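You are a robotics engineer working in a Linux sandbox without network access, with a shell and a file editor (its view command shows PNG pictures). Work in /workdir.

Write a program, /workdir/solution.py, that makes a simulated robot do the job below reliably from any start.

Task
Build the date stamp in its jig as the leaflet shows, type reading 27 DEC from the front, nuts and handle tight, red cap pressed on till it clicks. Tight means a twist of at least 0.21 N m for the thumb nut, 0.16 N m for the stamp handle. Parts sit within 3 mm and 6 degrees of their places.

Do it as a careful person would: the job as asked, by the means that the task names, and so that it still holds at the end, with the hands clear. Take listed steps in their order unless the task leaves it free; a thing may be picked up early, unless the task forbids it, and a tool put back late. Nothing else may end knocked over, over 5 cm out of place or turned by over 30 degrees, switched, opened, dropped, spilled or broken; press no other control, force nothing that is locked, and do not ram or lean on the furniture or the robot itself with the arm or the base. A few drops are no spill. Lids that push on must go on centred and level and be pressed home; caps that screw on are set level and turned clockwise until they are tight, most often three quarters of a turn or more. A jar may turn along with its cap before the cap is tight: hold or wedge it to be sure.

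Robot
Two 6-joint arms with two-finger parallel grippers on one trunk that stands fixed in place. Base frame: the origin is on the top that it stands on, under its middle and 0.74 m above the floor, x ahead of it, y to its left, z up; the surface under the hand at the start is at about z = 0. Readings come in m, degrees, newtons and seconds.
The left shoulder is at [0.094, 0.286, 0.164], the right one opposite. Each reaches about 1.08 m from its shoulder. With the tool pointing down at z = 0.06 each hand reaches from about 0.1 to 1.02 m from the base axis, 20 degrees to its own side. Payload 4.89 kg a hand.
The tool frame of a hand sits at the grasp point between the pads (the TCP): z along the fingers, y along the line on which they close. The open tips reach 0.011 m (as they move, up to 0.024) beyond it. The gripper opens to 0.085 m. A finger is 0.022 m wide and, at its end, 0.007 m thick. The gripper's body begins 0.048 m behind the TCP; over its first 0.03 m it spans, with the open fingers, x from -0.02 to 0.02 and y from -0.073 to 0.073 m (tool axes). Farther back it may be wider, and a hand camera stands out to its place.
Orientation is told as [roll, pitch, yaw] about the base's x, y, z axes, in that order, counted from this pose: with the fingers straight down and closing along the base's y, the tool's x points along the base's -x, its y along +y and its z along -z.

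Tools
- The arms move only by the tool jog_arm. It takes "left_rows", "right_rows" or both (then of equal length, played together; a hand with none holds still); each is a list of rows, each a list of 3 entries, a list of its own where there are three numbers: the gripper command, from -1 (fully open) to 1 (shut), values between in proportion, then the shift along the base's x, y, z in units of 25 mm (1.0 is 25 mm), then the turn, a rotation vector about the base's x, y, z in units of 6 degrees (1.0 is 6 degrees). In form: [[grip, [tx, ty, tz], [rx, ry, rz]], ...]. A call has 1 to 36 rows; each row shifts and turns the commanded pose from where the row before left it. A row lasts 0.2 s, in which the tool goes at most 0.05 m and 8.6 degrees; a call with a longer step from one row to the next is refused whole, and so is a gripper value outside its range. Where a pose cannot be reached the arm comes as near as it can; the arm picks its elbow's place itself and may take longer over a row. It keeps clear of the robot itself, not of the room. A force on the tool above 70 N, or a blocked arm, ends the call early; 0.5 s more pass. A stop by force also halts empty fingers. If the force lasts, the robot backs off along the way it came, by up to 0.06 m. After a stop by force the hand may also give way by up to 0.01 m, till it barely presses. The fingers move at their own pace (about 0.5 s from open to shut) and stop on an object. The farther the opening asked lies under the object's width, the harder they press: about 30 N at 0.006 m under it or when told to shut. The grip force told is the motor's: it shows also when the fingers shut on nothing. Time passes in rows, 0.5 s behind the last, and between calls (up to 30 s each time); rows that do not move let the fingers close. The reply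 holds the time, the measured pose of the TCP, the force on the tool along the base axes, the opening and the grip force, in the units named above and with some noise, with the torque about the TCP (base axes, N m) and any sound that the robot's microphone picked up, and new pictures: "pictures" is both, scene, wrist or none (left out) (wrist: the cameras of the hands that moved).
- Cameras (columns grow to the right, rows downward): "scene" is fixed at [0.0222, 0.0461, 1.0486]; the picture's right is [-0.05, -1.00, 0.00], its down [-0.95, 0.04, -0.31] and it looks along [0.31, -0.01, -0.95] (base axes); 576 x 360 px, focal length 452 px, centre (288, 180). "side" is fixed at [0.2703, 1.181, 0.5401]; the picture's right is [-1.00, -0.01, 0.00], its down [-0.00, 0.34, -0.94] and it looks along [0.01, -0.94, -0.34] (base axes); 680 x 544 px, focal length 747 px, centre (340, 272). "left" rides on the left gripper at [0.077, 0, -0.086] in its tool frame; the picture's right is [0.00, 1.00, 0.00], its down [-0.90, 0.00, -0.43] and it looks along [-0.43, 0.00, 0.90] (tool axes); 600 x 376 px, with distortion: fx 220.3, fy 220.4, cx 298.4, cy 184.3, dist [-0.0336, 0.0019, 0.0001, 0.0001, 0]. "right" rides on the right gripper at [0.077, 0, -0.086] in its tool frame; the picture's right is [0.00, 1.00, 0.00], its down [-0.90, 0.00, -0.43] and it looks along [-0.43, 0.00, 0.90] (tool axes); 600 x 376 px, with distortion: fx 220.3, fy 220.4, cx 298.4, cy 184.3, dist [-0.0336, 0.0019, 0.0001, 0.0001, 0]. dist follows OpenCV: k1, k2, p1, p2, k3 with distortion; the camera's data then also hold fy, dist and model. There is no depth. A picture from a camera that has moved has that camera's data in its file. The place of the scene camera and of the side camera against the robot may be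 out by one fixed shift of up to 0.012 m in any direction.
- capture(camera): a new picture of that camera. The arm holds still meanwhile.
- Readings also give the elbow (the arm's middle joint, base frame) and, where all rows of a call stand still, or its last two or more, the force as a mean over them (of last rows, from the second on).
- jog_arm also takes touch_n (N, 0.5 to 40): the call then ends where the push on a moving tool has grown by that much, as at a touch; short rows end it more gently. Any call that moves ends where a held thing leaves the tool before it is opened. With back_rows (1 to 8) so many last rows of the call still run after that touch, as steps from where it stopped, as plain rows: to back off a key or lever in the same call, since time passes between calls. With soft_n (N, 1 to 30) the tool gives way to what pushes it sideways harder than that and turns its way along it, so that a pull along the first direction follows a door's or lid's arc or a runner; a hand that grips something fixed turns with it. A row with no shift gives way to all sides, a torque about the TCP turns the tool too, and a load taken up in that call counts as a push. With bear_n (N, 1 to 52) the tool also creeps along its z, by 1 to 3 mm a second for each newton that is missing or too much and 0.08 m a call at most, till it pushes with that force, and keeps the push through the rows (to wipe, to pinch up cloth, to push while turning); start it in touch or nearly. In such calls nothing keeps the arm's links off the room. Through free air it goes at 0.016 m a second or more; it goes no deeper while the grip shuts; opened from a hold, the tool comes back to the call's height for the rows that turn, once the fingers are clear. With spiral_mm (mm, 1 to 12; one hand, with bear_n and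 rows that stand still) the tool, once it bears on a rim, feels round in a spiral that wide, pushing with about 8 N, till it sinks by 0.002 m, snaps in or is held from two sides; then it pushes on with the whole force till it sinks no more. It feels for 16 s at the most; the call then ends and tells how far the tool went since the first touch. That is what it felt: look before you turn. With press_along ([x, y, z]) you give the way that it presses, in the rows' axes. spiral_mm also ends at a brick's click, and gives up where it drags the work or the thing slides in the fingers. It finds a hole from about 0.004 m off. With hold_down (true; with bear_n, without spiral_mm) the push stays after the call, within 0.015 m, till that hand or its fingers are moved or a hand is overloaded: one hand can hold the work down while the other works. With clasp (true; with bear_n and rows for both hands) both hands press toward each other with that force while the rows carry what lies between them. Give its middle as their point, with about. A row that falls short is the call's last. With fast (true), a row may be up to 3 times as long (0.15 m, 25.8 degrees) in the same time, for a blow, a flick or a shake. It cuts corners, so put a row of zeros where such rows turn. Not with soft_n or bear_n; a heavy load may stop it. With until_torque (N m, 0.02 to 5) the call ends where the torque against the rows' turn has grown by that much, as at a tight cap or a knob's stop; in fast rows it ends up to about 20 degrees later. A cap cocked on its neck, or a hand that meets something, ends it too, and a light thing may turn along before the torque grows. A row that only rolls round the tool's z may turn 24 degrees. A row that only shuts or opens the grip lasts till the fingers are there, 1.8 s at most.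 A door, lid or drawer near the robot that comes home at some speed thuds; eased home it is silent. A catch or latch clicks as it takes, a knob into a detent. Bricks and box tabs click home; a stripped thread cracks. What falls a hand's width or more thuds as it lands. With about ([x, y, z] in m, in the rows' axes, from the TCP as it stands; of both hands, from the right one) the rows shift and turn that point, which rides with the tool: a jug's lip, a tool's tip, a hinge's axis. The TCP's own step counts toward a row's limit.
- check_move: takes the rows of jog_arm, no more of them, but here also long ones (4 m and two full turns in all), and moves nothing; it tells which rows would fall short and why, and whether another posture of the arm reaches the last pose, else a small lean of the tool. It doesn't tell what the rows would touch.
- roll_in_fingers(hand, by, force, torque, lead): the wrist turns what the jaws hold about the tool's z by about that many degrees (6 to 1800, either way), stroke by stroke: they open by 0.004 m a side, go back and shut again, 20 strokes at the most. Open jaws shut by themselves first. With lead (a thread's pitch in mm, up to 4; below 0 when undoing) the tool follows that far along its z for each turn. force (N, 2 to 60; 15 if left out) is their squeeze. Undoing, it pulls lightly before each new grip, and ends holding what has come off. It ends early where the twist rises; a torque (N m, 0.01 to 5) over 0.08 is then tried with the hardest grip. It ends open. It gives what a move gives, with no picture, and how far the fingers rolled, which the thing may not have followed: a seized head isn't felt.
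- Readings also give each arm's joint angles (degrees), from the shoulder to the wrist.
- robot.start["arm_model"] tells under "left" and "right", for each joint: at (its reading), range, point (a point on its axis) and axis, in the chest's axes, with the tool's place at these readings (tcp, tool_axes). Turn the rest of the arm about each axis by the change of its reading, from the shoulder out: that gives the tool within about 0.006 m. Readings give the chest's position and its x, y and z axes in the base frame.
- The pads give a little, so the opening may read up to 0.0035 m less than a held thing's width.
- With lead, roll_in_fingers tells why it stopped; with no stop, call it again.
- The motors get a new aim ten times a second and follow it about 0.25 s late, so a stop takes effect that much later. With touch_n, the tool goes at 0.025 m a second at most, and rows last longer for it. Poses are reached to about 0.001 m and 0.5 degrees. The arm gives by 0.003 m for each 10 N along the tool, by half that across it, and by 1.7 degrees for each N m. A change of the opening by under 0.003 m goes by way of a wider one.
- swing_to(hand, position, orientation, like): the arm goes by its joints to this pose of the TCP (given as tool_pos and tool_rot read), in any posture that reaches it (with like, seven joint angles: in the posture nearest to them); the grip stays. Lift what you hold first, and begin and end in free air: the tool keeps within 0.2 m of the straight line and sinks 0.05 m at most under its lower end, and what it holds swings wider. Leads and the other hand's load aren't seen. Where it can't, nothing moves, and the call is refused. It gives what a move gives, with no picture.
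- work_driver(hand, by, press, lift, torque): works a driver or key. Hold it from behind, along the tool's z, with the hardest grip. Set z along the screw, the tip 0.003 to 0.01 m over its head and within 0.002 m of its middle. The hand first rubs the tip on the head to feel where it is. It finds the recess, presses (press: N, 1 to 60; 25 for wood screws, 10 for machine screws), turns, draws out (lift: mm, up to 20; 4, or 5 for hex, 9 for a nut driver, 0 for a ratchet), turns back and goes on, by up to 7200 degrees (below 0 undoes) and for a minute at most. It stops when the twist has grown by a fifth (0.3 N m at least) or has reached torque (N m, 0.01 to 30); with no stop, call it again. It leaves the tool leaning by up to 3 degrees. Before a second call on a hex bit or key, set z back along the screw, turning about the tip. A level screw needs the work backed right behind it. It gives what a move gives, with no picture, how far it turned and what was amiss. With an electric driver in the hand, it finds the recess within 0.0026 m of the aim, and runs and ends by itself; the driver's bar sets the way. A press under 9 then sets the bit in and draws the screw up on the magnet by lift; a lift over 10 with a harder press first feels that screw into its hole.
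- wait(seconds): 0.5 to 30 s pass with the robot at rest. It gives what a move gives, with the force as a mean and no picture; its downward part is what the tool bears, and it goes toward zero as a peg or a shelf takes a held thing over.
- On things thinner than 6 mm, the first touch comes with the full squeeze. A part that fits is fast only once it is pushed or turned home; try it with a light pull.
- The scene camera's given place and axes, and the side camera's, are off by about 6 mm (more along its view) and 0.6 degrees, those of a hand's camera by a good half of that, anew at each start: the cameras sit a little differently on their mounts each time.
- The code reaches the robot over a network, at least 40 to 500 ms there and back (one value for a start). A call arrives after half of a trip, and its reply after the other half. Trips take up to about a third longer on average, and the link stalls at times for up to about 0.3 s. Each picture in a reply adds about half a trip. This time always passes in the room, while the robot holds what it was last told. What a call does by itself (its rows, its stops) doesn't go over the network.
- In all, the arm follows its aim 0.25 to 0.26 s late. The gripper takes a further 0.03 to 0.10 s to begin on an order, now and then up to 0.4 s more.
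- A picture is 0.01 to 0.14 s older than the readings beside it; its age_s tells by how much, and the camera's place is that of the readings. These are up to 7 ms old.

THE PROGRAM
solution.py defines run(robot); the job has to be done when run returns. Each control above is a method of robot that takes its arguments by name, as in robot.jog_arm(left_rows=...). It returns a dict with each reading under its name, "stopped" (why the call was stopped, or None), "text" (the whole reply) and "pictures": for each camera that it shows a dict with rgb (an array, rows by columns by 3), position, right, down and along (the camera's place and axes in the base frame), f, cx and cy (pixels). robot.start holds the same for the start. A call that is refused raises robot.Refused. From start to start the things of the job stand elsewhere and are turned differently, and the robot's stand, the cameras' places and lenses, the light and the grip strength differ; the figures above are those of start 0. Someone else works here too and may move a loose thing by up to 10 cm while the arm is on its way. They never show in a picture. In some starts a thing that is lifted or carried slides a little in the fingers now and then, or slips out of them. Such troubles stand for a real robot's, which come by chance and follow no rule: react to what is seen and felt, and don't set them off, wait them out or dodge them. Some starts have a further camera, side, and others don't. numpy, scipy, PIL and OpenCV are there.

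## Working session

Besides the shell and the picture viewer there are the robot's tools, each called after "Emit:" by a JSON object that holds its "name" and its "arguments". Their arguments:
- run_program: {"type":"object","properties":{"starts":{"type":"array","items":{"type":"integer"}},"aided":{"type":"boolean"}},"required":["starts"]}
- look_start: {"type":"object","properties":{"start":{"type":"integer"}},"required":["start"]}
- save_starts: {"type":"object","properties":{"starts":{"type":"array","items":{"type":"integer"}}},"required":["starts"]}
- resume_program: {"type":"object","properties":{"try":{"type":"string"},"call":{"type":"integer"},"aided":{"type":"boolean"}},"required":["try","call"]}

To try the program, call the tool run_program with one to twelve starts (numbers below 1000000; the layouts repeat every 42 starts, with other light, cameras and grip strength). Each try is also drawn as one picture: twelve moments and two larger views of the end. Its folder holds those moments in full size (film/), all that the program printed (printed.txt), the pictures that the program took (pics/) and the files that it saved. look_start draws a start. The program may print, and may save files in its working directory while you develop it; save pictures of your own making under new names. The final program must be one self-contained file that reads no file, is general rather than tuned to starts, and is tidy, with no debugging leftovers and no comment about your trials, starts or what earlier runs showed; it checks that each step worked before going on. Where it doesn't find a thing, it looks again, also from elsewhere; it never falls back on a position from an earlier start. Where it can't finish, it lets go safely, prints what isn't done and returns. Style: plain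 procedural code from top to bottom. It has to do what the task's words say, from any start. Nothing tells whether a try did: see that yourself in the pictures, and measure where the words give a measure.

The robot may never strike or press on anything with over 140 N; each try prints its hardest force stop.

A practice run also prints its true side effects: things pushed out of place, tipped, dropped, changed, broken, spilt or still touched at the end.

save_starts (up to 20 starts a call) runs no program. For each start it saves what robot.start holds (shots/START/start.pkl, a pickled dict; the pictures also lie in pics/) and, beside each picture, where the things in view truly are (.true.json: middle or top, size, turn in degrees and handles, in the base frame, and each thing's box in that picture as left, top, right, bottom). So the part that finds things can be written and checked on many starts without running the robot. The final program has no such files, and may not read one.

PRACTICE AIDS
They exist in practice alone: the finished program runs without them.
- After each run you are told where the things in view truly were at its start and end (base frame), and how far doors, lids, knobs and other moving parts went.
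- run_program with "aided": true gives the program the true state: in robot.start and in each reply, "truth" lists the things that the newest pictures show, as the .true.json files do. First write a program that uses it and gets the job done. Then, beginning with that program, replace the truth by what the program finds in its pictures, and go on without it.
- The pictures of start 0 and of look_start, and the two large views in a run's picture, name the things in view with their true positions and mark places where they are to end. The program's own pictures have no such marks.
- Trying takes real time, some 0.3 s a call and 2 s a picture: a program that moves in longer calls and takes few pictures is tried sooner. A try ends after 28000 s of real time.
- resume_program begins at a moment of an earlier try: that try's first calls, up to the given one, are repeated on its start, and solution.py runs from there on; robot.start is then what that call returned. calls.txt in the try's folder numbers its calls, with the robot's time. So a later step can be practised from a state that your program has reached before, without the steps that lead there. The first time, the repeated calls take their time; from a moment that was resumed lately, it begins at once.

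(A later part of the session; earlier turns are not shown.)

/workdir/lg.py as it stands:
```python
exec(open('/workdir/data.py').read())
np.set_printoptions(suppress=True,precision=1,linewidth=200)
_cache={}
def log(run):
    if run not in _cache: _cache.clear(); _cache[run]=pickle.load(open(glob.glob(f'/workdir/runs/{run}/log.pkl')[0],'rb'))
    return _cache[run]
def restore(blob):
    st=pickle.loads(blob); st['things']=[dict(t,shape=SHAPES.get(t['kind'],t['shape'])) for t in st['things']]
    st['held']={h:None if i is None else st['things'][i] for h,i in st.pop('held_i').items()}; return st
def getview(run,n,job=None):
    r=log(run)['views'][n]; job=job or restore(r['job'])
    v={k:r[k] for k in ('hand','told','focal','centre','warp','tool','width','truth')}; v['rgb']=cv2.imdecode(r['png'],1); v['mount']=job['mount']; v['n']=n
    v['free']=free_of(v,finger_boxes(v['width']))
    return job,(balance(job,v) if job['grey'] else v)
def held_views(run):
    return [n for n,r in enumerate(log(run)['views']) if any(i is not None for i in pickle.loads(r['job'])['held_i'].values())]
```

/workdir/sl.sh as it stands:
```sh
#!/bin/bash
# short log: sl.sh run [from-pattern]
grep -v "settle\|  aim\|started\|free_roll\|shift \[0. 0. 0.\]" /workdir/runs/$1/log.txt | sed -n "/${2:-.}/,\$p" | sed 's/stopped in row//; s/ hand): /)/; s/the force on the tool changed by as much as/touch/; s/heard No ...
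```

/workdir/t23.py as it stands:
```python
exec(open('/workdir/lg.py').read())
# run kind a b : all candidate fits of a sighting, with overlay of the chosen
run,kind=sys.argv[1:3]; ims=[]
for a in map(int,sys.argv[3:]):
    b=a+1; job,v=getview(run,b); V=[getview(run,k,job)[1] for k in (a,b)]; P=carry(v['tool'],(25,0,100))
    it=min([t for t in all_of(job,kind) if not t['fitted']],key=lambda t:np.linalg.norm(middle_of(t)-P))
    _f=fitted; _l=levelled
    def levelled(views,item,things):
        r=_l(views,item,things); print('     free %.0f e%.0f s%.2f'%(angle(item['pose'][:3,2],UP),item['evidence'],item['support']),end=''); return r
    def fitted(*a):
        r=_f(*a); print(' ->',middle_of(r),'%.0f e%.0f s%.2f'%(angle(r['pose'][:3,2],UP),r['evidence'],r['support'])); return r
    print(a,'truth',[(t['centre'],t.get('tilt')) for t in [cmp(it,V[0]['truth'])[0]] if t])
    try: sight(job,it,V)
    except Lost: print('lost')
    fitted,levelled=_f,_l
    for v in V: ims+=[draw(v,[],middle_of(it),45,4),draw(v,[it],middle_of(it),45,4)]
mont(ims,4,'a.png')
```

Emit:
{"name": "run_program", "arguments": {"starts": [112,121,92,122,86,117,98,115], "aided": true}}

```text
start 112: the program ran to its end; ended at 1722 s after 1231 calls; force stops 0; side effects: none; picture: runs/020_start112/film.png
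truly, at the start (base frame, m): type block letter c middle [0.18, 0.247, 0.026], turned -90.0 degrees; type block seven middle [0.272, 0.303, 0.02], turned 53.0 degrees; type block letter e middle [0.18, 0.133, 0.026], turned -90.0 degrees; type block two middle [0.333, 0.187, 0.02], turned -69.0 degrees; type block letter d middle [0.24, 0.171, 0.026], turned -90.0 degrees; stamp top plate middle [0.287, -0.018, 0.011], turned 88.0 degrees; thumb nut middle [0.161, -0.239, 0.016], turned -154.0 degrees; thumb nut middle [0.168, -0.298, 0.016], turned 58.0 degrees; stamp handle middle [0.18, -0.365, 0.045], turned -90.0 degrees; red handle cap middle [0.17, -0.461, 0.012], turned -66.0 degrees; date stamp leaflet middle [0.471, -0.295, 0.133], turned -86.0 degrees; green staff t-shirt middle [0.457, 0.093, 0.044]; stamp parts board middle [0.21, -0.335, 0.011], turned -90.0 degrees; stamp frame middle [0.21, -0.055, 0.048], turned -90.0 degrees; type block five middle [0.24, 0.133, 0.026], turned -90.0 degrees; blue stamp jig middle [0.21, -0.055, 0.014], turned -90.0 degrees
truly, at the end (base frame, m): type block letter c middle [0.21, -0.108, 0.034], turned -90.0 degrees; type block seven middle [0.21, -0.027, 0.034], turned -89.0 degrees; type block letter e middle [0.21, -0.084, 0.034], turned -90.0 degrees; type block two middle [0.209, -0.003, 0.034], turned -90.0 degrees; type block letter d middle [0.21, -0.06, 0.034], turned -90.0 degrees; stamp top plate middle [0.211, -0.056, 0.064], turned 90.0 degrees; thumb nut middle [0.21, 0.027, 0.069], turned -45.0 degrees; thumb nut middle [0.21, -0.137, 0.069], turned -27.0 degrees; stamp handle middle [0.211, -0.056, 0.099], turned -118.0 degrees; red handle cap middle [0.17, -0.461, 0.012], turned -66.0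 degrees; date stamp leaflet middle [0.471, -0.295, 0.133], turned -86.0 degrees; stamp parts board middle [0.21, -0.335, 0.011], turned -90.0 degrees; type block letter n middle [0.239, 0.209, 0.026], turned -90.0 degrees; type case middle [0.209, 0.19, 0.013], turned -90.0 degrees
truly, parts that move: door lever turns from 0 (shut) to 40 (open) degrees: -0 at the start, -0 to -0 on the way, -0 at the end
type block 2: fitted
type block 7: fitted
type block D: fitted
type block E: fitted
type block C: fitted
top plate: fitted
left thumb nut: fitted
right thumb nut: fitted
handle: fitted
red cap: no hand gets at the cap; looking again
red cap: no hand gets at the cap; looking again
red cap: no hand gets at the cap; looking again
red cap: no hand gets at the cap; looking again
red cap: no hand gets at the cap; looking again
red cap: no hand gets at the cap; looking again
red cap: no hand gets at the cap; looking again
red cap: no hand gets at the cap; looking again
red cap: no hand gets at the cap; looking again
red cap: no hand gets at the cap; looking again
red cap: no hand gets at the cap; looking again
red cap: no hand gets at the cap; looking again
red cap: no hand gets at the cap; looking again
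red cap: no hand gets at the cap; looking again
red cap: no hand gets at the cap; looking again
red cap: no hand gets at the cap; looking again
Stopped: the red cap would not go to its place. Not done: red cap.

start 121: the program ran to its end; ended at 1216 s after 743 calls; force stops 0; side effects: none; picture: runs/020_start121/film.png
truly, at the start (base frame, m): type block letter c middle [0.226, 0.364, 0.026], turned -100.0 degrees; type block seven middle [0.108, 0.248, 0.02], turned -55.0 degrees; type block letter e middle [0.206, 0.252, 0.026], turned -100.0 degrees; type block two middle [0.333, 0.057, 0.02], turned -75.0 degrees; type block letter d middle [0.272, 0.279, 0.026], turned -100.0 degrees; stamp top plate middle [0.123, -0.27, 0.011], turned -85.0 degrees; thumb nut middle [0.185, -0.132, 0.016], turned -162.0 degrees; thumb nut middle [0.18, -0.205, 0.016], turned -90.0 degrees; stamp handle middle [0.18, -0.265, 0.045], turned -90.0 degrees; red handle cap middle [0.18, -0.323, 0.016], turned -90.0 degrees; light switch rocker middle [0.636, 0.5, 0.453], turned to 7.0 degrees (shut -7.0, open 7.0); green staff t-shirt middle [0.457, 0.193, 0.044]; stamp frame middle [0.21, 0.045, 0.048], turned -90.0 degrees; blue stamp jig middle [0.21, 0.045, 0.014], turned -90.0 degrees; date stamp leaflet middle [0.472, -0.282, 0.133], turned -84.0 degrees; type block five middle [0.265, 0.242, 0.026], turned -100.0 degrees
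truly, at the end (base frame, m): type block letter c middle [0.21, -0.009, 0.034], turned -90.0 degrees; type block seven middle [0.21, 0.073, 0.034], turned -91.0 degrees; type block letter e middle [0.21, 0.015, 0.034], turned -90.0 degrees; type block two middle [0.21, 0.098, 0.034], turned -90.0 degrees; type block letter d middle [0.209, 0.039, 0.034], turned -90.0 degrees; stamp top plate middle [0.21, 0.044, 0.064], turned 90.0 degrees; thumb nut middle [0.21, 0.126, 0.069], turned -45.0 degrees; thumb nut middle [0.21, -0.038, 0.069], turned -65.0 degrees; stamp handle middle [0.21, 0.044, 0.099], turned -171.0 degrees; red handle cap middle [0.21, 0.044, 0.136], turned -43.0 degrees; date stamp leaflet middle [0.472, -0.282, 0.133], turned -84.0 degrees; light switch rocker middle [0.636, 0.5, 0.453], turned to 7.0 degrees (shut -7.0, open 7.0); type block letter n middle [0.278, 0.317, 0.026], turned -100.0 degrees; type case middle [0.245, 0.303, 0.013], turned -100.0 degrees; type block one middle [0.213, 0.289, 0.026], turned -100.0 degrees; type block five middle [0.265, 0.242, 0.026], turned -100.0 degrees
truly, parts that move: light switch rocker turns from -7 (shut) to 7 (open) degrees: 7 at the start, 7 to 7 on the way, 7 at the end
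type block 2: fitted
type block 7: fitted
type block D: fitted
type block E: fitted
type block C: fitted
top plate: fitted
left thumb nut: fitted
right thumb nut: fitted
handle: fitted
red cap: fitted

start 92: the program ran to its end; ended at 945 s after 616 calls; force stops 0; side effects: none; picture: runs/020_start92/film.png
truly, at the start (base frame, m): type block letter c middle [0.33, 0.347, 0.026], turned -90.0 degrees; type block seven middle [0.456, 0.266, 0.01], turned 10.0 degrees; type block letter e middle [0.33, 0.233, 0.026], turned -90.0 degrees; type block two middle [0.279, 0.161, 0.02], turned 97.0 degrees; type block letter d middle [0.39, 0.271, 0.026], turned -90.0 degrees; stamp top plate middle [0.257, -0.266, 0.011], turned 97.0 degrees; thumb nut middle [0.35, -0.161, 0.016], turned 88.0 degrees; thumb nut middle [0.33, -0.205, 0.016], turned -90.0 degrees; stamp handle middle [0.33, -0.265, 0.045], turned -90.0 degrees; red handle cap middle [0.33, -0.323, 0.016], turned -90.0 degrees; date stamp leaflet middle [0.615, -0.196, 0.133], turned -101.0 degrees; stamp frame middle [0.36, 0.045, 0.048], turned -90.0 degrees; blue stamp jig middle [0.36, 0.045, 0.014], turned -90.0 degrees; type block letter n middle [0.39, 0.309, 0.026], turned -90.0 degrees; green staff t-shirt middle [0.607, 0.193, 0.044]; stamp parts board middle [0.36, -0.235, 0.011], turned -90.0 degrees
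truly, at the end (base frame, m): type block letter c middle [0.36, -0.009, 0.034], turned -90.0 degrees; type block seven middle [0.36, 0.074, 0.034], turned -90.0 degrees; type block letter e middle [0.36, 0.015, 0.034], turned -90.0 degrees; type block two middle [0.359, 0.098, 0.034], turned -90.0 degrees; type block letter d middle [0.36, 0.039, 0.034], turned -90.0 degrees; stamp top plate middle [0.36, 0.044, 0.064], turned 90.0 degrees; thumb nut middle [0.359, 0.126, 0.069], turned -14.0 degrees; thumb nut middle [0.36, -0.038, 0.069], turned 166.0 degrees; stamp handle middle [0.36, 0.044, 0.099], turned 134.0 degrees; red handle cap middle [0.36, 0.044, 0.136], turned -28.0 degrees; type block letter n middle [0.39, 0.309, 0.026], turned -90.0 degrees; type block one middle [0.33, 0.271, 0.026], turned -90.0 degrees; type case middle [0.36, 0.29, 0.013], turned -90.0 degrees; type block five middle [0.39, 0.233, 0.026], turned -90.0 degrees; stamp parts board middle [0.36, -0.235, 0.011], turned -90.0 degrees; date stamp leaflet middle [0.615, -0.196, 0.133], turned -101.0 degrees
type block 2: fitted
type block 7: fitted
type block D: fitted
type block E: fitted
type block C: fitted
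top plate: fitted
left thumb nut: fitted
right thumb nut: fitted
handle: fitted
red cap: fitted

start 122: the program ran to its end; ended at 1447 s after 845 calls; force stops 0; side effects: none; picture: runs/020_start122/film.png
truly, at the start (base frame, m): type block letter c middle [0.18, 0.297, 0.026], turned -90.0 degrees; type block seven middle [0.316, 0.264, 0.02], turned -18.0 degrees; type block letter e middle [0.18, 0.183, 0.026], turned -90.0 degrees; type block two middle [0.229, 0.137, 0.012], turned -79.0 degrees; type block letter d middle [0.24, 0.221, 0.026], turned -90.0 degrees; stamp top plate middle [0.316, -0.301, 0.015], turned 114.0 degrees; thumb nut middle [0.178, -0.211, 0.016], turned -177.0 degrees; thumb nut middle [0.18, -0.255, 0.016], turned -90.0 degrees; stamp handle middle [0.18, -0.315, 0.045], turned -90.0 degrees; red handle cap middle [0.19, -0.364, 0.016], turned 178.0 degrees; date stamp leaflet middle [0.491, -0.262, 0.133], turned -88.0 degrees; green staff t-shirt middle [0.457, 0.143, 0.044]; light switch rocker middle [0.636, 0.45, 0.453], turned to 7.0 degrees (shut -7.0, open 7.0); type block letter n middle [0.24, 0.259, 0.026], turned -90.0 degrees; type block five middle [0.24, 0.183, 0.026], turned -90.0 degrees; stamp frame middle [0.21, -0.005, 0.048], turned -90.0 degrees
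truly, at the end (base frame, m): type block letter c middle [0.211, -0.059, 0.034], turned -90.0 degrees; type block seven middle [0.21, 0.023, 0.034], turned -90.0 degrees; type block letter e middle [0.211, -0.035, 0.034], turned -90.0 degrees; type block two middle [0.21, 0.048, 0.034], turned -90.0 degrees; type block letter d middle [0.21, -0.011, 0.034], turned -90.0 degrees; stamp top plate middle [0.21, -0.005, 0.064], turned -90.0 degrees; thumb nut middle [0.21, 0.077, 0.069], turned -13.0 degrees; thumb nut middle [0.211, -0.087, 0.069], turned 99.0 degrees; stamp handle middle [0.21, -0.005, 0.099], turned 172.0 degrees; red handle cap middle [0.21, -0.005, 0.136], turned -13.0 degrees; light switch rocker middle [0.636, 0.45, 0.453], turned to 7.0 degrees (shut -7.0, open 7.0); date stamp leaflet middle [0.491, -0.262, 0.133], turned -88.0 degrees; type block letter n middle [0.24, 0.259, 0.026], turned -90.0 degrees; stamp parts board middle [0.21, -0.285, 0.011], turned -90.0 degrees; type case middle [0.21, 0.24, 0.013], turned -90.0 degrees; green staff t-shirt middle [0.457, 0.143, 0.044]
truly, parts that move: light switch rocker turns from -7 (shut) to 7 (open) degrees: 7 at the start, 7 to 7 on the way, 7 at the end
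type block 2: fitted
type block 7: fitted
type block D: fitted
type block E: fitted
type block C: fitted
top plate: fitted
left thumb nut: fitted
right thumb nut: fitted
handle: the handle is not where it was; looking again
handle: the handle is not where it was; looking again
handle: the handle is not where it was; looking again
handle: the handle is not where it was; looking again
handle: fitted
red cap: fitted

start 86: the program ran to its end; ended at 1293 s after 748 calls; force stops 0; side effects: none; picture: runs/020_start86/film.png
truly, at the start (base frame, m): type block letter c middle [0.184, 0.242, 0.026], turned -85.0 degrees; type block seven middle [0.126, 0.11, 0.02], turned 119.0 degrees; type block letter e middle [0.194, 0.128, 0.026], turned -85.0 degrees; type block two middle [0.206, 0.312, 0.02], turned -36.0 degrees; type block letter d middle [0.251, 0.172, 0.026], turned -85.0 degrees; stamp top plate middle [0.334, -0.192, 0.011], turned 107.0 degrees; thumb nut middle [0.16, -0.234, 0.016], turned -85.0 degrees; thumb nut middle [0.165, -0.292, 0.016], turned -85.0 degrees; stamp handle middle [0.171, -0.352, 0.045], turned -85.0 degrees; red handle cap middle [0.15, -0.488, 0.008], turned 61.0 degrees; green staff t-shirt middle [0.457, 0.093, 0.044]; date stamp leaflet middle [0.501, -0.327, 0.133], turned -91.0 degrees; light switch rocker middle [0.636, 0.4, 0.453], turned to 7.0 degrees (shut -7.0, open 7.0); type block five middle [0.254, 0.134, 0.026], turned -85.0 degrees; type block letter n middle [0.247, 0.209, 0.026], turned -85.0 degrees
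truly, at the end (base frame, m): type block letter c middle [0.21, -0.109, 0.034], turned -90.0 degrees; type block seven middle [0.21, -0.027, 0.034], turned -90.0 degrees; type block letter e middle [0.211, -0.085, 0.034], turned -90.0 degrees; type block two middle [0.21, -0.003, 0.034], turned -90.0 degrees; type block letter d middle [0.21, -0.061, 0.034], turned -90.0 degrees; stamp top plate middle [0.21, -0.056, 0.064], turned -90.0 degrees; thumb nut middle [0.21, 0.026, 0.069], turned 4.0 degrees; thumb nut middle [0.211, -0.138, 0.069], turned 43.0 degrees; stamp handle middle [0.21, -0.056, 0.099], turned -114.0 degrees; red handle cap middle [0.21, -0.056, 0.136], turned -47.0 degrees; light switch rocker middle [0.636, 0.4, 0.453], turned to 7.0 degrees (shut -7.0, open 7.0); date stamp leaflet middle [0.501, -0.327, 0.133], turned -91.0 degrees; stamp parts board middle [0.198, -0.319, 0.011], turned -85.0 degrees; type block letter n middle [0.247, 0.209, 0.026], turned -85.0 degrees; type case middle [0.219, 0.188, 0.013], turned -85.0 degrees; type block five middle [0.254, 0.134, 0.026], turned -85.0 degrees
truly, parts that move: light switch rocker turns from -7 (shut) to 7 (open) degrees: 7 at the start, 7 to 7 on the way, 7 at the end; door lever turns from 0 (shut) to 40 (open) degrees: -0 at the start, -0 to -0 on the way, -0 at the end
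type block 2: fitted
type block 7: fitted
type block D: fitted
type block E: fitted
type block C: fitted
top plate: fitted
left thumb nut: fitted
right thumb nut: fitted
handle: fitted
red cap: the cap slipped out of the fingers; looking again
red cap: fitted

start 117: the program ran to its end; ended at 1046 s after 685 calls; force stops 0; side effects: none; picture: runs/020_start117/film.png
truly, at the start (base frame, m): type block letter c middle [0.285, 0.328, 0.026], turned -80.0 degrees; type block seven middle [0.241, 0.258, 0.02], turned 86.0 degrees; type block letter e middle [0.305, 0.216, 0.026], turned -80.0 degrees; type block two middle [0.102, 0.29, 0.02], turned 115.0 degrees; type block letter d middle [0.357, 0.264, 0.026], turned -80.0 degrees; stamp top plate middle [0.189, -0.117, 0.011], turned -122.0 degrees; thumb nut middle [0.28, -0.147, 0.016], turned -90.0 degrees; thumb nut middle [0.28, -0.205, 0.016], turned -90.0 degrees; stamp handle middle [0.295, -0.265, 0.045], turned 41.0 degrees; red handle cap middle [0.155, -0.349, 0.008], turned -117.0 degrees; date stamp leaflet middle [0.558, -0.183, 0.133], turned -91.0 degrees; green staff t-shirt middle [0.557, 0.193, 0.044]; type block letter n middle [0.351, 0.301, 0.026], turned -80.0 degrees; type block five middle [0.364, 0.226, 0.026], turned -80.0 degrees; type case middle [0.325, 0.277, 0.013], turned -80.0 degrees; type block one middle [0.298, 0.253, 0.026], turned -80.0 degrees
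truly, at the end (base frame, m): type block letter c middle [0.311, -0.008, 0.034], turned -90.0 degrees; type block seven middle [0.309, 0.074, 0.034], turned -90.0 degrees; type block letter e middle [0.31, 0.015, 0.034], turned -90.0 degrees; type block two middle [0.31, 0.098, 0.034], turned -90.0 degrees; type block letter d middle [0.31, 0.04, 0.034], turned -90.0 degrees; stamp top plate middle [0.31, 0.045, 0.064], turned -90.0 degrees; thumb nut middle [0.31, 0.127, 0.069], turned 31.0 degrees; thumb nut middle [0.31, -0.037, 0.069], turned -141.0 degrees; stamp handle middle [0.31, 0.045, 0.099], turned -84.0 degrees; red handle cap middle [0.31, 0.045, 0.136], turned 90.0 degrees; type block letter n middle [0.35, 0.301, 0.026], turned -80.0 degrees; date stamp leaflet middle [0.558, -0.183, 0.133], turned -91.0 degrees; type case middle [0.324, 0.277, 0.013], turned -80.0 degrees; type block one middle [0.298, 0.253, 0.026], turned -80.0 degrees; type block five middle [0.363, 0.226, 0.026], turned -80.0 degrees; stamp parts board middle [0.31, -0.235, 0.011], turned -90.0 degrees
type block 2: fitted
type block 7: fitted
type block D: fitted
type block E: fitted
type block C: fitted
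top plate: fitted
left thumb nut: fitted
right thumb nut: the nut slipped out of the fingers; looking again
right thumb nut: fitted
handle: fitted
red cap: fitted

start 98: the program ran to its end; ended at 1017 s after 614 calls; force stops 0; side effects: none; picture: runs/020_start98/film.png
truly, at the start (base frame, m): type block letter c middle [0.27, 0.363, 0.026], turned -66.0 degrees; type block seven middle [0.26, 0.197, 0.02], turned 168.0 degrees; type block letter e middle [0.318, 0.26, 0.026], turned -66.0 degrees; type block two middle [0.228, 0.092, 0.02], turned -51.0 degrees; type block letter d middle [0.356, 0.319, 0.026], turned -66.0 degrees; stamp top plate middle [0.403, -0.213, 0.011], turned -104.0 degrees; thumb nut middle [0.268, -0.139, 0.016], turned -88.0 degrees; thumb nut middle [0.269, -0.23, 0.016], turned -114.0 degrees; stamp handle middle [0.264, -0.322, 0.045], turned 13.0 degrees; red handle cap middle [0.18, -0.376, 0.008], turned -54.0 degrees; light switch rocker middle [0.736, 0.5, 0.453], turned to 7.0 degrees (shut -7.0, open 7.0); date stamp leaflet middle [0.601, -0.185, 0.133], turned -89.0 degrees; green staff t-shirt middle [0.557, 0.193, 0.044]; stamp frame middle [0.31, 0.045, 0.048], turned -90.0 degrees; type block letter n middle [0.341, 0.354, 0.026], turned -66.0 degrees; type block five middle [0.372, 0.284, 0.026], turned -66.0 degrees
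truly, at the end (base frame, m): type block letter c middle [0.31, -0.009, 0.034], turned -90.0 degrees; type block seven middle [0.31, 0.073, 0.034], turned -90.0 degrees; type block letter e middle [0.309, 0.015, 0.034], turned -90.0 degrees; type block two middle [0.309, 0.097, 0.034], turned -90.0 degrees; type block letter d middle [0.309, 0.039, 0.034], turned -90.0 degrees; stamp top plate middle [0.31, 0.045, 0.065], turned -90.0 degrees; thumb nut middle [0.309, 0.127, 0.069], turned -25.0 degrees; thumb nut middle [0.31, -0.037, 0.07], turned 160.0 degrees; stamp handle middle [0.31, 0.045, 0.099], turned -179.0 degrees; red handle cap middle [0.31, 0.045, 0.136], turned -45.0 degrees; type block letter n middle [0.341, 0.354, 0.026], turned -66.0 degrees; type block five middle [0.372, 0.284, 0.026], turned -66.0 degrees; type case middle [0.321, 0.324, 0.013], turned -66.0 degrees; type block one middle [0.302, 0.294, 0.026], turned -66.0 degrees; date stamp leaflet middle [0.601, -0.185, 0.133], turned -89.0 degrees; stamp parts board middle [0.301, -0.226, 0.011], turned -88.0 degrees
truly, parts that move: light switch rocker turns from -7 (shut) to 7 (open) degrees: 7 at the start, 7 to 7 on the way, 7 at the end
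type block 2: fitted
type block 7: fitted
type block D: fitted
type block E: fitted
type block C: fitted
top plate: fitted
left thumb nut: fitted
right thumb nut: the nut has moved; looking again
right thumb nut: fitted
handle: fitted
red cap: fitted

start 115: the program ran to its end; ended at 1112 s after 654 calls; force stops 0; side effects: none; picture: runs/020_start115/film.png
truly, at the start (base frame, m): type block letter c middle [0.286, 0.279, 0.026], turned -88.0 degrees; type block seven middle [0.414, 0.012, 0.02], turned 90.0 degrees; type block letter e middle [0.29, 0.165, 0.026], turned -88.0 degrees; type block two middle [0.196, 0.411, 0.02], turned -56.0 degrees; type block letter d middle [0.349, 0.205, 0.026], turned -88.0 degrees; stamp top plate middle [0.386, -0.271, 0.021], turned -130.0 degrees; thumb nut middle [0.275, -0.165, 0.016], turned -172.0 degrees; thumb nut middle [0.266, -0.248, 0.016], turned -89.0 degrees; stamp handle middle [0.266, -0.308, 0.045], turned -89.0 degrees; red handle cap middle [0.188, -0.475, 0.008], turned 31.0 degrees; date stamp leaflet middle [0.598, -0.27, 0.133], turned -89.0 degrees; green staff t-shirt middle [0.557, 0.143, 0.044]; type block letter n middle [0.347, 0.243, 0.026], turned -88.0 degrees; type block five middle [0.35, 0.167, 0.026], turned -88.0 degrees; type case middle [0.318, 0.223, 0.013], turned -88.0 degrees; type block one middle [0.289, 0.203, 0.026], turned -88.0 degrees
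truly, at the end (base frame, m): type block letter c middle [0.311, -0.058, 0.034], turned -90.0 degrees; type block seven middle [0.31, 0.025, 0.034], turned -90.0 degrees; type block letter e middle [0.311, -0.034, 0.034], turned -90.0 degrees; type block two middle [0.31, 0.048, 0.034], turned -90.0 degrees; type block letter d middle [0.311, -0.01, 0.034], turned -90.0 degrees; stamp top plate middle [0.31, -0.005, 0.064], turned -90.0 degrees; thumb nut middle [0.31, 0.077, 0.069], turned -64.0 degrees; thumb nut middle [0.311, -0.087, 0.069], turned 6.0 degrees; stamp handle middle [0.31, -0.005, 0.099], turned 93.0 degrees; red handle cap middle [0.31, -0.005, 0.136], turned -149.0 degrees; date stamp leaflet middle [0.598, -0.27, 0.133], turned -89.0 degrees; type block letter n middle [0.347, 0.242, 0.026], turned -88.0 degrees; stamp parts board middle [0.296, -0.278, 0.011], turned -89.0 degrees; type case middle [0.318, 0.222, 0.013], turned -88.0 degrees; type block one middle [0.289, 0.202, 0.026], turned -88.0 degrees; type block five middle [0.35, 0.166, 0.026], turned -88.0 degrees
type block 2: fitted
type block 7: fitted
type block D: fitted
type block E: fitted
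type block C: fitted
top plate: fitted
left thumb nut: fitted
right thumb nut: the fingers missed the nut; looking again
right thumb nut: fitted
handle: fitted
red cap: fitted
```

```bash
cd /workdir; ./sl.sh 020_start112 "step red cap" 230 | grep -v "^\[[0-9 s]*\]        " | head -40; echo; ./sl.sh 020_start122 "install handle" 200 | grep -v "^\[[0-9 s]*\]        [jfbnplc]" | head -50
```

```text
[671 1141s] ==== step red cap real 1406 cpu 68
[671 1141s] == install red cap
[671 1141s]  plan cpu 0.9 None
[672 1141s]    short: right hand : row 17, 19, 20 (row 17: the arm would meet the robot's body; short by 0.006 m and 1.0 degrees; no clear posture reaches the last po
[673 1141s]    short: right hand : row 22, 23 (row 22: the arm would meet the robot's body; short by 0.01 m and 0.0 degrees; no clear posture reaches the last pose fr
[674 1141s]    short: right hand : row 23 (row 23: the arm would meet the robot's body; short by 0.017 m and 0.0 degrees; no clear posture reaches the last pose from 
[675 1141s]    short: right hand : row 22 (row 22: the arm would meet the robot's body; short by 0.023 m and 0.0 degrees; no clear posture reaches the last pose from 
[675 1141s]    route right [ 237.3 -477.1  198.6] None cpu 0.3
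[681 1151s]  sight v[113, 114] cap at [ 170.5 -461.1   13. ] tilt 23 s0.83  ERR [ 0.5 -0.1  1. ] tilt 20 cpu 0.1
[681 1151s]  plan cpu 0.6 None
[681 1151s] grasp raised no hand gets at the cap
[690 1159s] search_near cpu 0 [ 170.5 -461.1   13. ] ['cap at [ 170.4 -460.9   10.6] tilt 15 s0.84']
[690 1159s]  plan cpu 0.7 right direct=False plain=False w31 open49 cost16.9 lean 47 roll 40 grip [ 9.1  0.  29.8]
[696 1171s]  sight v[118, 119] cap at [ 170.  -462.9   14. ] tilt 51 s0.72  ERR [ 0.  -1.9  2. ] tilt 20 cpu 0.1
[696 1171s]  plan cpu 0.4 None
[696 1171s] grasp raised no hand gets at the cap
[713 1189s]    route left [435.  230.4 325.3] None cpu 0.0
[730 1205s]    route right [ 435.  -319.   331.3] None cpu 0.0
[730 1205s] survey cpu 4 {'left': 552, 'right': -664, 'back': 591} views 130
[730 1205s]  plan cpu 0.5 None
[732 1205s]    stop jog_arm {} None  F [0.3, -0.2, -0.6] Tz 0.01 z 198.6 OOR 
[738 1220s]  sight v[130, 131] cap at [ 170.7 -460.9   12.2] tilt 22 s0.81  ERR [0.7 0.1 0.2] tilt 20 cpu 0.1
[738 1220s]  plan cpu 0.6 None
[738 1220s] grasp raised no hand gets at the cap
[743 1224s]    stop jog_arm {} None  F [0.0, -0.4, -0.9] Tz -0.03 z 225.3 OOR 
[744 1226s]    short: right hand : row 1 (row 1: the arm would meet the robot's body; short by 0.038 m and 1.0 degrees; another posture of the arm reaches the last po
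[745 1226s]    short: right hand : row 1 (row 1: the arm would meet the robot's body; short by 0.038 m and 1.0 degrees; another posture of the arm reaches the last po
[746 1226s]    short: right hand : row 1 (row 1: the arm would meet the robot's body; short by 0.038 m and 1.0 degrees; another posture of the arm reaches the last po
[747 1226s]    short: right hand : row 1 (row 1: the arm would meet the robot's body; short by 0.038 m and 1.0 degrees; another posture of the arm reaches the last po
[747 1226s]    route right [ 240.7 -460.7  225. ] None cpu 0.0
[749 1226s]    stop jog_arm {} None  F [-0.2, 1.0, 0.5] Tz 0.02 z 226.3 OOR 
[755 1232s] search_near cpu 0 [ 170.7 -460.9   12.2] ['cap at [ 170.1 -461.    11.3] tilt 15 s0.83']
[755 1232s]  plan cpu 0.5 right direct=False plain=False w31 open47 cost12.8 lean 38 roll -133 grip [ 8.2 -0.  28.7]
[760 1246s]    short: right hand : row 24, 25 (row 24: the arm would meet the robot's body; short by 0.009 m and 0.0 degrees; no clear posture reaches the last pose f
[761 1246s]    short: right hand : row 30, 31 (row 30: the arm would meet the robot's body; short by 0.066 m and 0.0 degrees; no clear posture reaches the last pose f
[762 1246s]    short: right hand : row 22, 23, 24 (row 22: the arm would meet the robot's body; short by 0.003 m and 0.0 degrees; no clear posture reaches the last po
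[763 1246s]    short: right hand : row 20, 21, 22 (row 20: the arm would meet the robot's body; short by 0.003 m and 0.0 degrees; no clear posture reaches the last po
[763 1246s]    route right [ 233.3 -489.8  198.4] None cpu 0.5
[766 1254s]  sight v[135, 136] cap at [ 170.3 -460.7   11.8] tilt 20 s0.63  ERR [ 0.3  0.3 -0.2] tilt 20 cpu 0.7
[766 1254s]  plan cpu 0.6 None

[590 985s] == install handle
[590 985s]  plan cpu 0.3 right direct=False plain=False w34 open52 cost7.4 lean 24 roll 51 grip [-4.1  3.4 67. ]
[598 997s]  sight v[106, 107] handle at [ 180.2 -315.1   45.1] tilt 0 s0.57  ERR [ 0.2 -0.1  0.1] tilt 0 cpu 5.7
[598 997s]  plan cpu 0.1 right direct=False plain=False w34 open52 cost7.4 lean 24 roll 46 grip [-2.7  4.6 67. ]
[602 1008s]  confirm handle at [ 180.2 -315.    45.1] tilt 0 s0.57  ERR [0.2 0.  0.1] tilt 0
[606 1016s]  grasp width 34.1 in_hand [-22.3  -0.   64. ]
[611 1023s]    stop jog_arm {'touch_n': 4}  13 (right)touch  F [0.4, 0.2, 0.5] Tz -0.01 z 68.3  
[613 1029s]  set_down [ 327.1 -450.8  114. ] cpu 0.1
[613 1029s]  plan cpu 0.1 right direct=True plain=True w34 open52 cost-0.3 lean 0 roll 103 grip [ 0.   0.  68.1]
[619 1034s] sight raised the handle is not where it was
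[628 1047s] search_near cpu 7 [ 313.9 -474.1   37. ] ['handle at [ 314.2 -474.6   36.3] tilt 0 s0.50']
[628 1047s]  plan cpu 0.1 right direct=True plain=True w34 open52 cost-0.3 lean 0 roll 99 grip [ 0.   0.  68.1]
[634 1059s] sight raised the handle is not where it was
[671 1098s]    route right [ 435.  -320.7  323.6] None cpu 0.0
[671 1098s] survey cpu 30 {'left': 604, 'right': -624, 'back': 608} views 127
[671 1098s]        handle at [ 314.  -475.1   36.3] tilt 0 s0.54  ERR [-0.  -1.1 -0.7] tilt 0
[671 1098s]  plan cpu 0.1 right direct=True plain=True w34 open52 cost-0.3 lean 0 roll 59 grip [ 0.   0.  68.1]
[677 1135s] sight raised the handle is not where it was
[686 1148s] search_near cpu 7 [ 314.  -475.1   36.3] ['handle at [ 314.2 -474.5   36.3] tilt 0 s0.51']
[686 1148s]  plan cpu 0.1 right direct=True plain=True w34 open52 cost-0.3 lean 0 roll 93 grip [ 0.   0.  68.1]
[692 1160s] sight raised the handle is not where it was
[709 1179s]    route left [435.  277.7 339. ] None cpu 0.0
[729 1199s] survey cpu 34 {'left': 604, 'right': -624, 'back': 608} views 145
[729 1199s]        handle at [ 314.2 -475.    36.3] tilt 0 s0.53  ERR [ 0.2 -1.  -0.7] tilt 0
[729 1199s]  plan cpu 0.1 right direct=True plain=True w34 open52 cost-0.3 lean 0 roll 31 grip [ 0.   0.  68.1]
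[735 1236s]  sight v[145, 146] handle at [ 313.9 -474.3   36.3] tilt 0 s0.51  ERR [-0.1 -0.3 -0.7] tilt 0 cpu 3.5
[735 1236s]  plan cpu 0.1 right direct=True plain=True w34 open52 cost-0.3 lean 0 roll -10 grip [ 0.   0.  68.1]
[739 1243s]  confirm handle at [ 313.9 -474.3   36.3] tilt 0 s0.52  ERR [-0.1 -0.3 -0.7] tilt 0
[744 1252s]  grasp width 33.7 in_hand [ 0.5  0.  67.8]
[761 1280s]    stop jog_arm {'touch_n': 4}  9 (right)touch   F [-0.1, 0.5, -1.0] Tz 0.01 z 134.9  
[761 1283s]  lower_onto True
[779 1340s]    stop jog_arm {'until_torque': 0.08}  21 (right)snug; the co  F [0.4, 0.0, -0.1] Tz -0.14 z 130.0  
[779 1344s]  run_down 8.2 z 130.0
[780 1344s]    stop roll_in_fingers {'hand': 'right', 'by': 540, 'lead': 1.25, 'torque': 0.22} the twist at the wrist rose to the torque asked for  F [0.1, 0.1, -0.4] Tz 0.0 z 130.1  1.0
[780 1356s]  tighten True
[788 1364s]  sits_right v[150, 151] True [0.1 0.6 0. ]  ERR [ 0.2 -0.5 -0.7] tilt 0
[788 1364s] ==== step red cap real 1577 cpu 163
[788 1364s] == install red cap
[788 1364s]  plan cpu 0.5 right direct=False plain=False w31 open49 cost9.6 lean 35 roll -139 grip [ 2.2  1.9 28.1]
[794 1372s]  sight v[152, 153] cap at [ 190.3 -364.1   15.5] tilt 0 s0.65  ERR [ 0.3 -0.1 -0.5] tilt 0 cpu 0.8
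[794 1372s]  plan cpu 0.1 right direct=False plain=False w31 open49 cost9.2 lean 35 roll -135 grip [ 2.2  1.9 28.1]
[798 1376s]  confirm cap at [ 190.4 -364.2   15.5] tilt 0 s0.65  ERR [ 0.4 -0.2 -0.5] tilt 0
[801 1383s]  grasp width 31.6 in_hand [14.2  0.  24. ]
[806 1389s]    stop jog_arm {'touch_n': 4}  13 (right)touch  F [0.0, -0.6, -0.4] Tz 0.02 z 27.9  
[809 1396s]  set_down [ 335.8 -356.1   53.1] cpu 0.4
[809 1396s]  plan cpu 0.2 right direct=True plain=True w31 open49 cost-0.2 lean 0 roll -61 grip [ 0.   0.  25.8]
[815 1403s]  sight v[155, 156] cap at [ 340.4 -375.9    7.5] tilt 0 s0.82  ERR [ 0.4  0.1 -0.5] tilt 0 cpu 0.2
[815 1403s]  plan cpu 0.3 right direct=True plain=True w31 open49 cost-0.2 lean 0 roll -110 grip [ 0.   0.  25.8]
[819 1408s]  confirm cap at [ 340.4 -375.9    7.5] tilt 0 s0.83  ERR [ 0.4  0.1 -0.5] tilt 0
[822 1414s]  grasp width 32.0 in_hand [-0.6  0.  26.7]
```

```bash
cd /workdir && ./sl.sh 020_start98 "step right thumb" 200 | head -62; echo;  ./sl.sh 020_start115 "step right thumb" 200 | head -14
```

```text
[342 484s] ==== step right thumb nut real 564 cpu 37
[342 484s] == install right thumb nut
[342 484s]  plan cpu 0.2 right direct=True plain=True w28 open46 cost-0.3 lean 0 roll -105 grip [ 0.   0.  29.1]
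[349 500s]  sight v[72, 73] nut at [ 268.6 -230.2   15.5] tilt 0 s0.73  ERR [-0.4 -0.2 -0.5] tilt 0 cpu 0.2
[349 500s]  plan cpu 0.1 right direct=True plain=True w28 open46 cost-0.3 lean 0 roll -97 grip [ 0.   0.  29.1]
[353 503s] confirm raised the nut has moved
[353 503s] grasp raised the nut has moved
[362 511s] search_near cpu 0 [ 268.6 -230.2   15.5] ['nut at [ 321.2 -214.    15.5] tilt 0 s0.79']
[362 511s]  plan cpu 0.7 right direct=True plain=True w28 open46 cost-0.2 lean 0 roll 33 grip [ 0.   0.  29.1]
[368 517s]  sight v[78, 79] nut at [ 321.6 -213.9   15.5] tilt 0 s0.76  ERR [-0.4  0.1 -0.5] tilt 0 cpu 0.3
[368 517s]  plan cpu 0.1 right direct=True plain=True w28 open46 cost-0.3 lean 0 roll 37 grip [ 0.   0.  29.1]
[372 520s]  confirm nut at [ 321.6 -213.8   15.5] tilt 0 s0.75  ERR [-0.4  0.2 -0.5] tilt 0
[375 526s]  grasp width 27.0 in_hand [-0.8  0.  29.1]
[383 538s]    stop jog_arm {'touch_n': 4}  8 (right)touch   F [0.6, -0.2, -0.1] Tz -0.02 z 97.2  
[383 540s]  lower_onto True
[409 621s]  run_down 5.3 z 92.2
[418 629s]  sits_right v[83, 84] True [0.3 0.8 0. ]  ERR [-0.4  0.4  0.3] tilt 0
[418 629s] ==== step handle real 777 cpu 41
[418 629s] == install left thumb nut
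[418 629s]  plan cpu 0.1 left direct=True plain=True w28 open46 cost-0.3 lean 0 roll 38 grip [ 0.   0.  29.1]
[426 639s]  sight v[85, 86] nut at [309.4 126.6  70.4] tilt 0 s0.72  ERR [-0.6  0.6  0.4] tilt 0 cpu 0.2
[426 639s]  plan cpu 0.2 left direct=True plain=True w28 open46 cost-0.3 lean 0 roll 43 grip [ 0.   0.  29.1]
[430 642s]  confirm nut at [309.3 126.6  70.4] tilt 0 s0.73  ERR [-0.7  0.6  0.4] tilt 0
[434 649s]  grasp width 28.0 in_hand [ 0.3  0.  29.4]
[439 662s]    stop jog_arm {'until_torque': 0.08}  19 (left)snug; the com  F [1.5, -0.2, 0.1] Tz -0.08 z 91.3  
[439 666s]  run_down 3.4 z 91.3
[440 666s]    stop roll_in_fingers {'hand': 'left', 'by': 540, 'lead': 1.0, 'torque': 0.28} the twist at the wrist rose to the torque asked for  F [0.2, 0.0, 0.1] Tz 0.0 z 91.4  11.0
[440 679s]  tighten True
[449 686s]  sits_right v[88, 89] True [1.5 0.1 0. ]  ERR [-0.5  0.4  0.5] tilt 0
[449 686s] == install right thumb nut
[449 686s]  plan cpu 0.2 right direct=True plain=True w28 open46 cost-0.3 lean 0 roll -47 grip [ 0.   0.  29.1]
[457 696s]  sight v[90, 91] nut at [309.3 -37.6  69.7] tilt 0 s0.74  ERR [ 0.3 -0.6 -0.3] tilt 0 cpu 0.3
[457 696s]  plan cpu 0.2 right direct=True plain=True w28 open46 cost-0.3 lean 0 roll -52 grip [ 0.   0.  29.1]
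[461 699s]  confirm nut at [309.2 -37.7  69.7] tilt 0 s0.75  ERR [ 0.2 -0.7 -0.3] tilt 0
[464 705s]  grasp width 27.6 in_hand [ 0.1  0.  29.1]
[465 705s]    stop jog_arm {'until_torque': 0.08}  2 (right)snug; the com  F [-0.2, -0.1, 0.1] Tz -0.02 z 91.3  
[465 706s]  run_down 2.7 z 91.3
[466 706s]    stop roll_in_fingers {'hand': 'right', 'by': 540, 'lead': 1.0, 'torque': 0.28} the twist at the wrist rose to the torque asked for  F [-0.7, -0.6, -0.2] Tz -0.01 z 90.9  104.0
[466 730s]  tighten True
[475 738s]  sits_right v[93, 94] True [0.1 0.9 0. ]  ERR [-0.4 -0.3 -0.5] tilt 0
[475 738s] == install left thumb nut
[475 738s]  plan cpu 0.2 left direct=True plain=True w28 open46 cost-0.3 lean 0 roll 33 grip [ 0.   0.  29.1]
[483 748s]  sight v[95, 96] nut at [310.  127.1  69.6] tilt 0 s0.72  ERR [0.  0.1 0.6] tilt 0 cpu 0.3
[483 748s]  plan cpu 0.2 left direct=True plain=True w28 open46 cost-0.3 lean 0 roll 42 grip [ 0.   0.  29.1]
[487 751s]  confirm nut at [310.  127.   69.6] tilt 0 s0.72  ERR [-0.   0.   0.6] tilt 0
[490 757s]  grasp width 27.5 in_hand [ 0.   0.  28.3]
[491 757s]    stop jog_arm {'until_torque': 0.08}  2 (left)snug; the comm  F [-0.7, -0.2, 0.1] Tz -0.31 z 90.4  
[491 758s]  run_down 2.6 z 90.4
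[492 758s]    stop roll_in_fingers {'hand': 'left', 'by': 540, 'lead': 1.0, 'torque': 0.28} the twist at the wrist rose to the torque asked for  F [0.6, 0.0, 0.2] Tz 0.04 z 90.2  194.0
[492 797s]  tighten True
[501 805s]  sits_right v[98, 99] True [ 2.2 -0.3  0. ]  ERR [0.2 0.5 0.5] tilt 0
[501 805s] == install handle
[501 805s]  plan cpu 0.7 right direct=True plain=True w34 open52 cost-0.2 lean 0 roll 59 grip [ 0.   0.  68.1]
[509 814s]  sight v[100, 101] handle at [ 263.6 -321.9   44.3] tilt 0 s0.59  ERR [-0.4  0.1 -0.7] tilt 0 cpu 0.4
[509 814s]  plan cpu 0.2 right direct=True plain=True w34 open52 cost-0.3 lean 0 roll 51 grip [ 0.   0.  68.1]
[513 817s]  confirm handle at [ 263.7 -322.    44.3] tilt 0 s0.58  ERR [-0.3  0.  -0.7] tilt 0
[517 824s]  grasp width 33.5 in_hand [-0.2  0.  68.5]
[525 838s]    stop jog_arm {'touch_n': 4}  9 (right)touch   F [0.6, 0.3, 1.3] Tz -0.03 z 135.8  
[525 840s]  lower_onto True
[543 898s]    stop jog_arm {'until_torque': 0.08}  18 (right)snug; the co  F [1.0, 0.2, 0.2] Tz -0.12 z 129.9  
[543 902s]  run_down 8.4 z 129.9
[544 902s]    stop roll_in_fingers {'hand': 'right', 'by': 540, 'lead': 1.25, 'torque': 0.22} the twist at the wrist rose to the torque asked for  F [0.3, -0.5, -0.2] Tz -0.02 z 129.7  1.0

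[362 538s] ==== step right thumb nut real 616 cpu 38
[362 538s] == install right thumb nut
[362 538s]  plan cpu 0.5 right direct=True plain=True w28 open46 cost-0.2 lean 0 roll 47 grip [ 0.   0.  29.1]
[368 546s]  sight v[72, 73] nut at [ 265.5 -248.5   15.5] tilt 0 s0.75  ERR [-0.5 -0.5 -0.5] tilt 0 cpu 0.3
[368 546s]  plan cpu 0.4 right direct=True plain=True w28 open46 cost-0.3 lean 0 roll 65 grip [ 0.   0.  29.1]
[372 550s]  confirm nut at [ 265.5 -248.4   15.5] tilt 0 s0.77  ERR [-0.5 -0.4 -0.5] tilt 0
[377 559s] grasp raised the fingers missed the nut
[387 569s] search_near cpu 1 [ 265.5 -248.4   15.5] ['nut at [ 308.9 -290.1   15.5] tilt 0 s0.78']
[387 569s]  plan cpu 2.3 right direct=True plain=True w28 open44 cost0.4 lean 0 roll 6 grip [ 0.   0.  29.1]
[393 577s]  sight v[78, 79] nut at [ 309.3 -289.8   15.5] tilt 0 s0.74  ERR [ 0.3  0.2 -0.5] tilt 0 cpu 0.3
[393 577s]  plan cpu 2.4 right direct=True plain=True w28 open44 cost0.4 lean 0 roll 8 grip [ 0.   0.  29.1]
[397 584s]  confirm nut at [ 309.2 -289.8   15.5] tilt 0 s0.73  ERR [ 0.2  0.2 -0.5] tilt 0
[404 596s]  grasp width 27.8 in_hand [-0.7  0.  30.4]
[413 611s]    stop jog_arm {'touch_n': 4}  5 (right)touch   F [-1.1, 0.4, -1.0] Tz -0.03 z 105.3  
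```

```bash
cd /workdir && grep -h "until_torque" runs/0[12]*/log.txt | sed -E 's/.*Tz (-?[0-9.]+).*/\1/' | sort -n | head -12 | tr '\n' ' '; grep -h -o "heard [^F]*" runs/0[12]*/log.txt | sort | uniq -c | sort -rn | head; python3 t23.py 020_start122 handle 109 114 | cut -c1-120
```

```text
-0.49 -0.35 -0.32 -0.31 -0.31 -0.26 -0.22 -0.22 -0.19 -0.19 -0.17 -0.17     612 heard None 
     19 heard snap 
      3 heard thud 
      1 heard thud, thud 
109 truth [([0.314, -0.474, 0.037], 0)]
     free 0 e19 s0.45 -> [ 313.8 -474.4   36.3] 0 e20 s0.46
     free 0 e18 s0.45 -> [ 313.8 -474.4   36.3] 0 e20 s0.46
     free 0 e19 s0.45 -> [ 313.8 -474.4   36.3] 0 e20 s0.46
     free 13 e-2 s0.39 -> [ 313.8 -474.5   36.3] 0 e20 s0.46
     free 33 e-33 s0.30 -> [ 322.6 -481.1   45.3] 33 e-60 s0.22
     free 0 e18 s0.45 -> [ 313.8 -474.4   36.3] 0 e20 s0.46
     free 0 e18 s0.45 -> [ 313.8 -474.4   36.3] 0 e20 s0.46
     free 2 e-3 s0.38 -> [ 313.8 -474.4   36.3] 0 e20 s0.46
     free 13 e-9 s0.37 -> [ 313.8 -474.4   36.3] 0 e20 s0.46
     free 0 e19 s0.45 -> [ 313.8 -474.4   36.3] 0 e20 s0.46
     free 0 e18 s0.45 -> [ 313.8 -474.4   36.3] 0 e20 s0.46
     free 12 e-3 s0.38 -> [ 313.8 -474.4   36.3] 0 e20 s0.46
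     free 10 e2 s0.40 -> [ 313.8 -474.4   36.3] 0 e20 s0.46
     free 179 e-20 s0.33 -> [ 320.  -472.7   34.1] 179 e-20 s0.33
     free 58 e-50 s0.25 -> [ 315.6 -463.5   27.5] 58 e-50 s0.25
     free 33 e-34 s0.30 -> [ 322.3 -481.4   45.5] 33 e-61 s0.22
     free 7 e6 s0.41 -> [ 313.8 -474.5   36.3] 0 e20 s0.46
     free 11 e-102 s0.20 -> [ 282.8 -467.7  109.6] 11 e-144 s0.12
     free 20 e-79 s0.24 -> [ 295.  -465.9  103.3] 20 e-119 s0.16
     free 80 e-77 s0.24 -> [ 297.9 -453.8  119.3] 80 e-116 s0.16
     free 30 e-86 s0.23 -> [ 297.7 -464.7  112.2] 30 e-128 s0.15
lost
114 truth [([0.314, -0.474, 0.037], 0)]
     free 0 e18 s0.45 -> [ 313.9 -474.4   36.3] 0 e19 s0.45
     free 0 e18 s0.45 -> [ 314.  -474.4   36.3] 0 e19 s0.45
     free 0 e17 s0.45 -> [ 314.  -474.4   36.3] 0 e19 s0.45
     free 8 e6 s0.41 -> [ 313.9 -474.4   36.3] 0 e19 s0.45
     free 5 e13 s0.44 -> [ 314.  -474.3   36.3] 0 e20 s0.45
     free 0 e18 s0.45 -> [ 314.  -474.3   36.3] 0 e19 s0.45
     free 0 e17 s0.45 -> [ 314.  -474.4   36.3] 0 e19 s0.45
     free 2 e-2 s0.39 -> [ 313.9 -474.4   36.3] 0 e19 s0.45
     free 13 e-9 s0.37 -> [ 313.9 -474.3   36.3] 0 e20 s0.45
     free 0 e17 s0.45 -> [ 314.  -474.4   36.3] 0 e19 s0.45
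     free 1 e18 s0.45 -> [ 314.  -474.4   36.3] 0 e19 s0.45
     free 20 e-12 s0.35 -> [ 320.5 -468.8   36.3] 0 e-53 s0.23
     free 13 e-2 s0.39 -> [ 313.9 -474.4   36.3] 0 e19 s0.45
     free 176 e-23 s0.32 -> [ 320.1 -473.8   28.5] 176 e-71 s0.16
     free 55 e-45 s0.26 -> [ 312.7 -468.5   25.5] 55 e-71 s0.18
     free 10 e1 s0.40 -> [ 313.9 -474.4   36.3] 0 e19 s0.45
     free 7 e9 s0.42 -> [ 314.  -474.3   36.3] 0 e19 s0.45
     free 18 e-59 s0.24 -> [ 298.7 -471.1   72.4] 18 e-90 s0.16
     free 11 e-70 s0.23 -> [ 295.4 -478.6   78.5] 11 e-104 s0.15
     free 33 e-63 s0.24 -> [ 301.8 -471.1   84.3] 33 e-96 s0.16
     free 100 e-96 s0.19 -> [ 293.7 -452.5  113.6] 100 e-133 s0.11
lost
```

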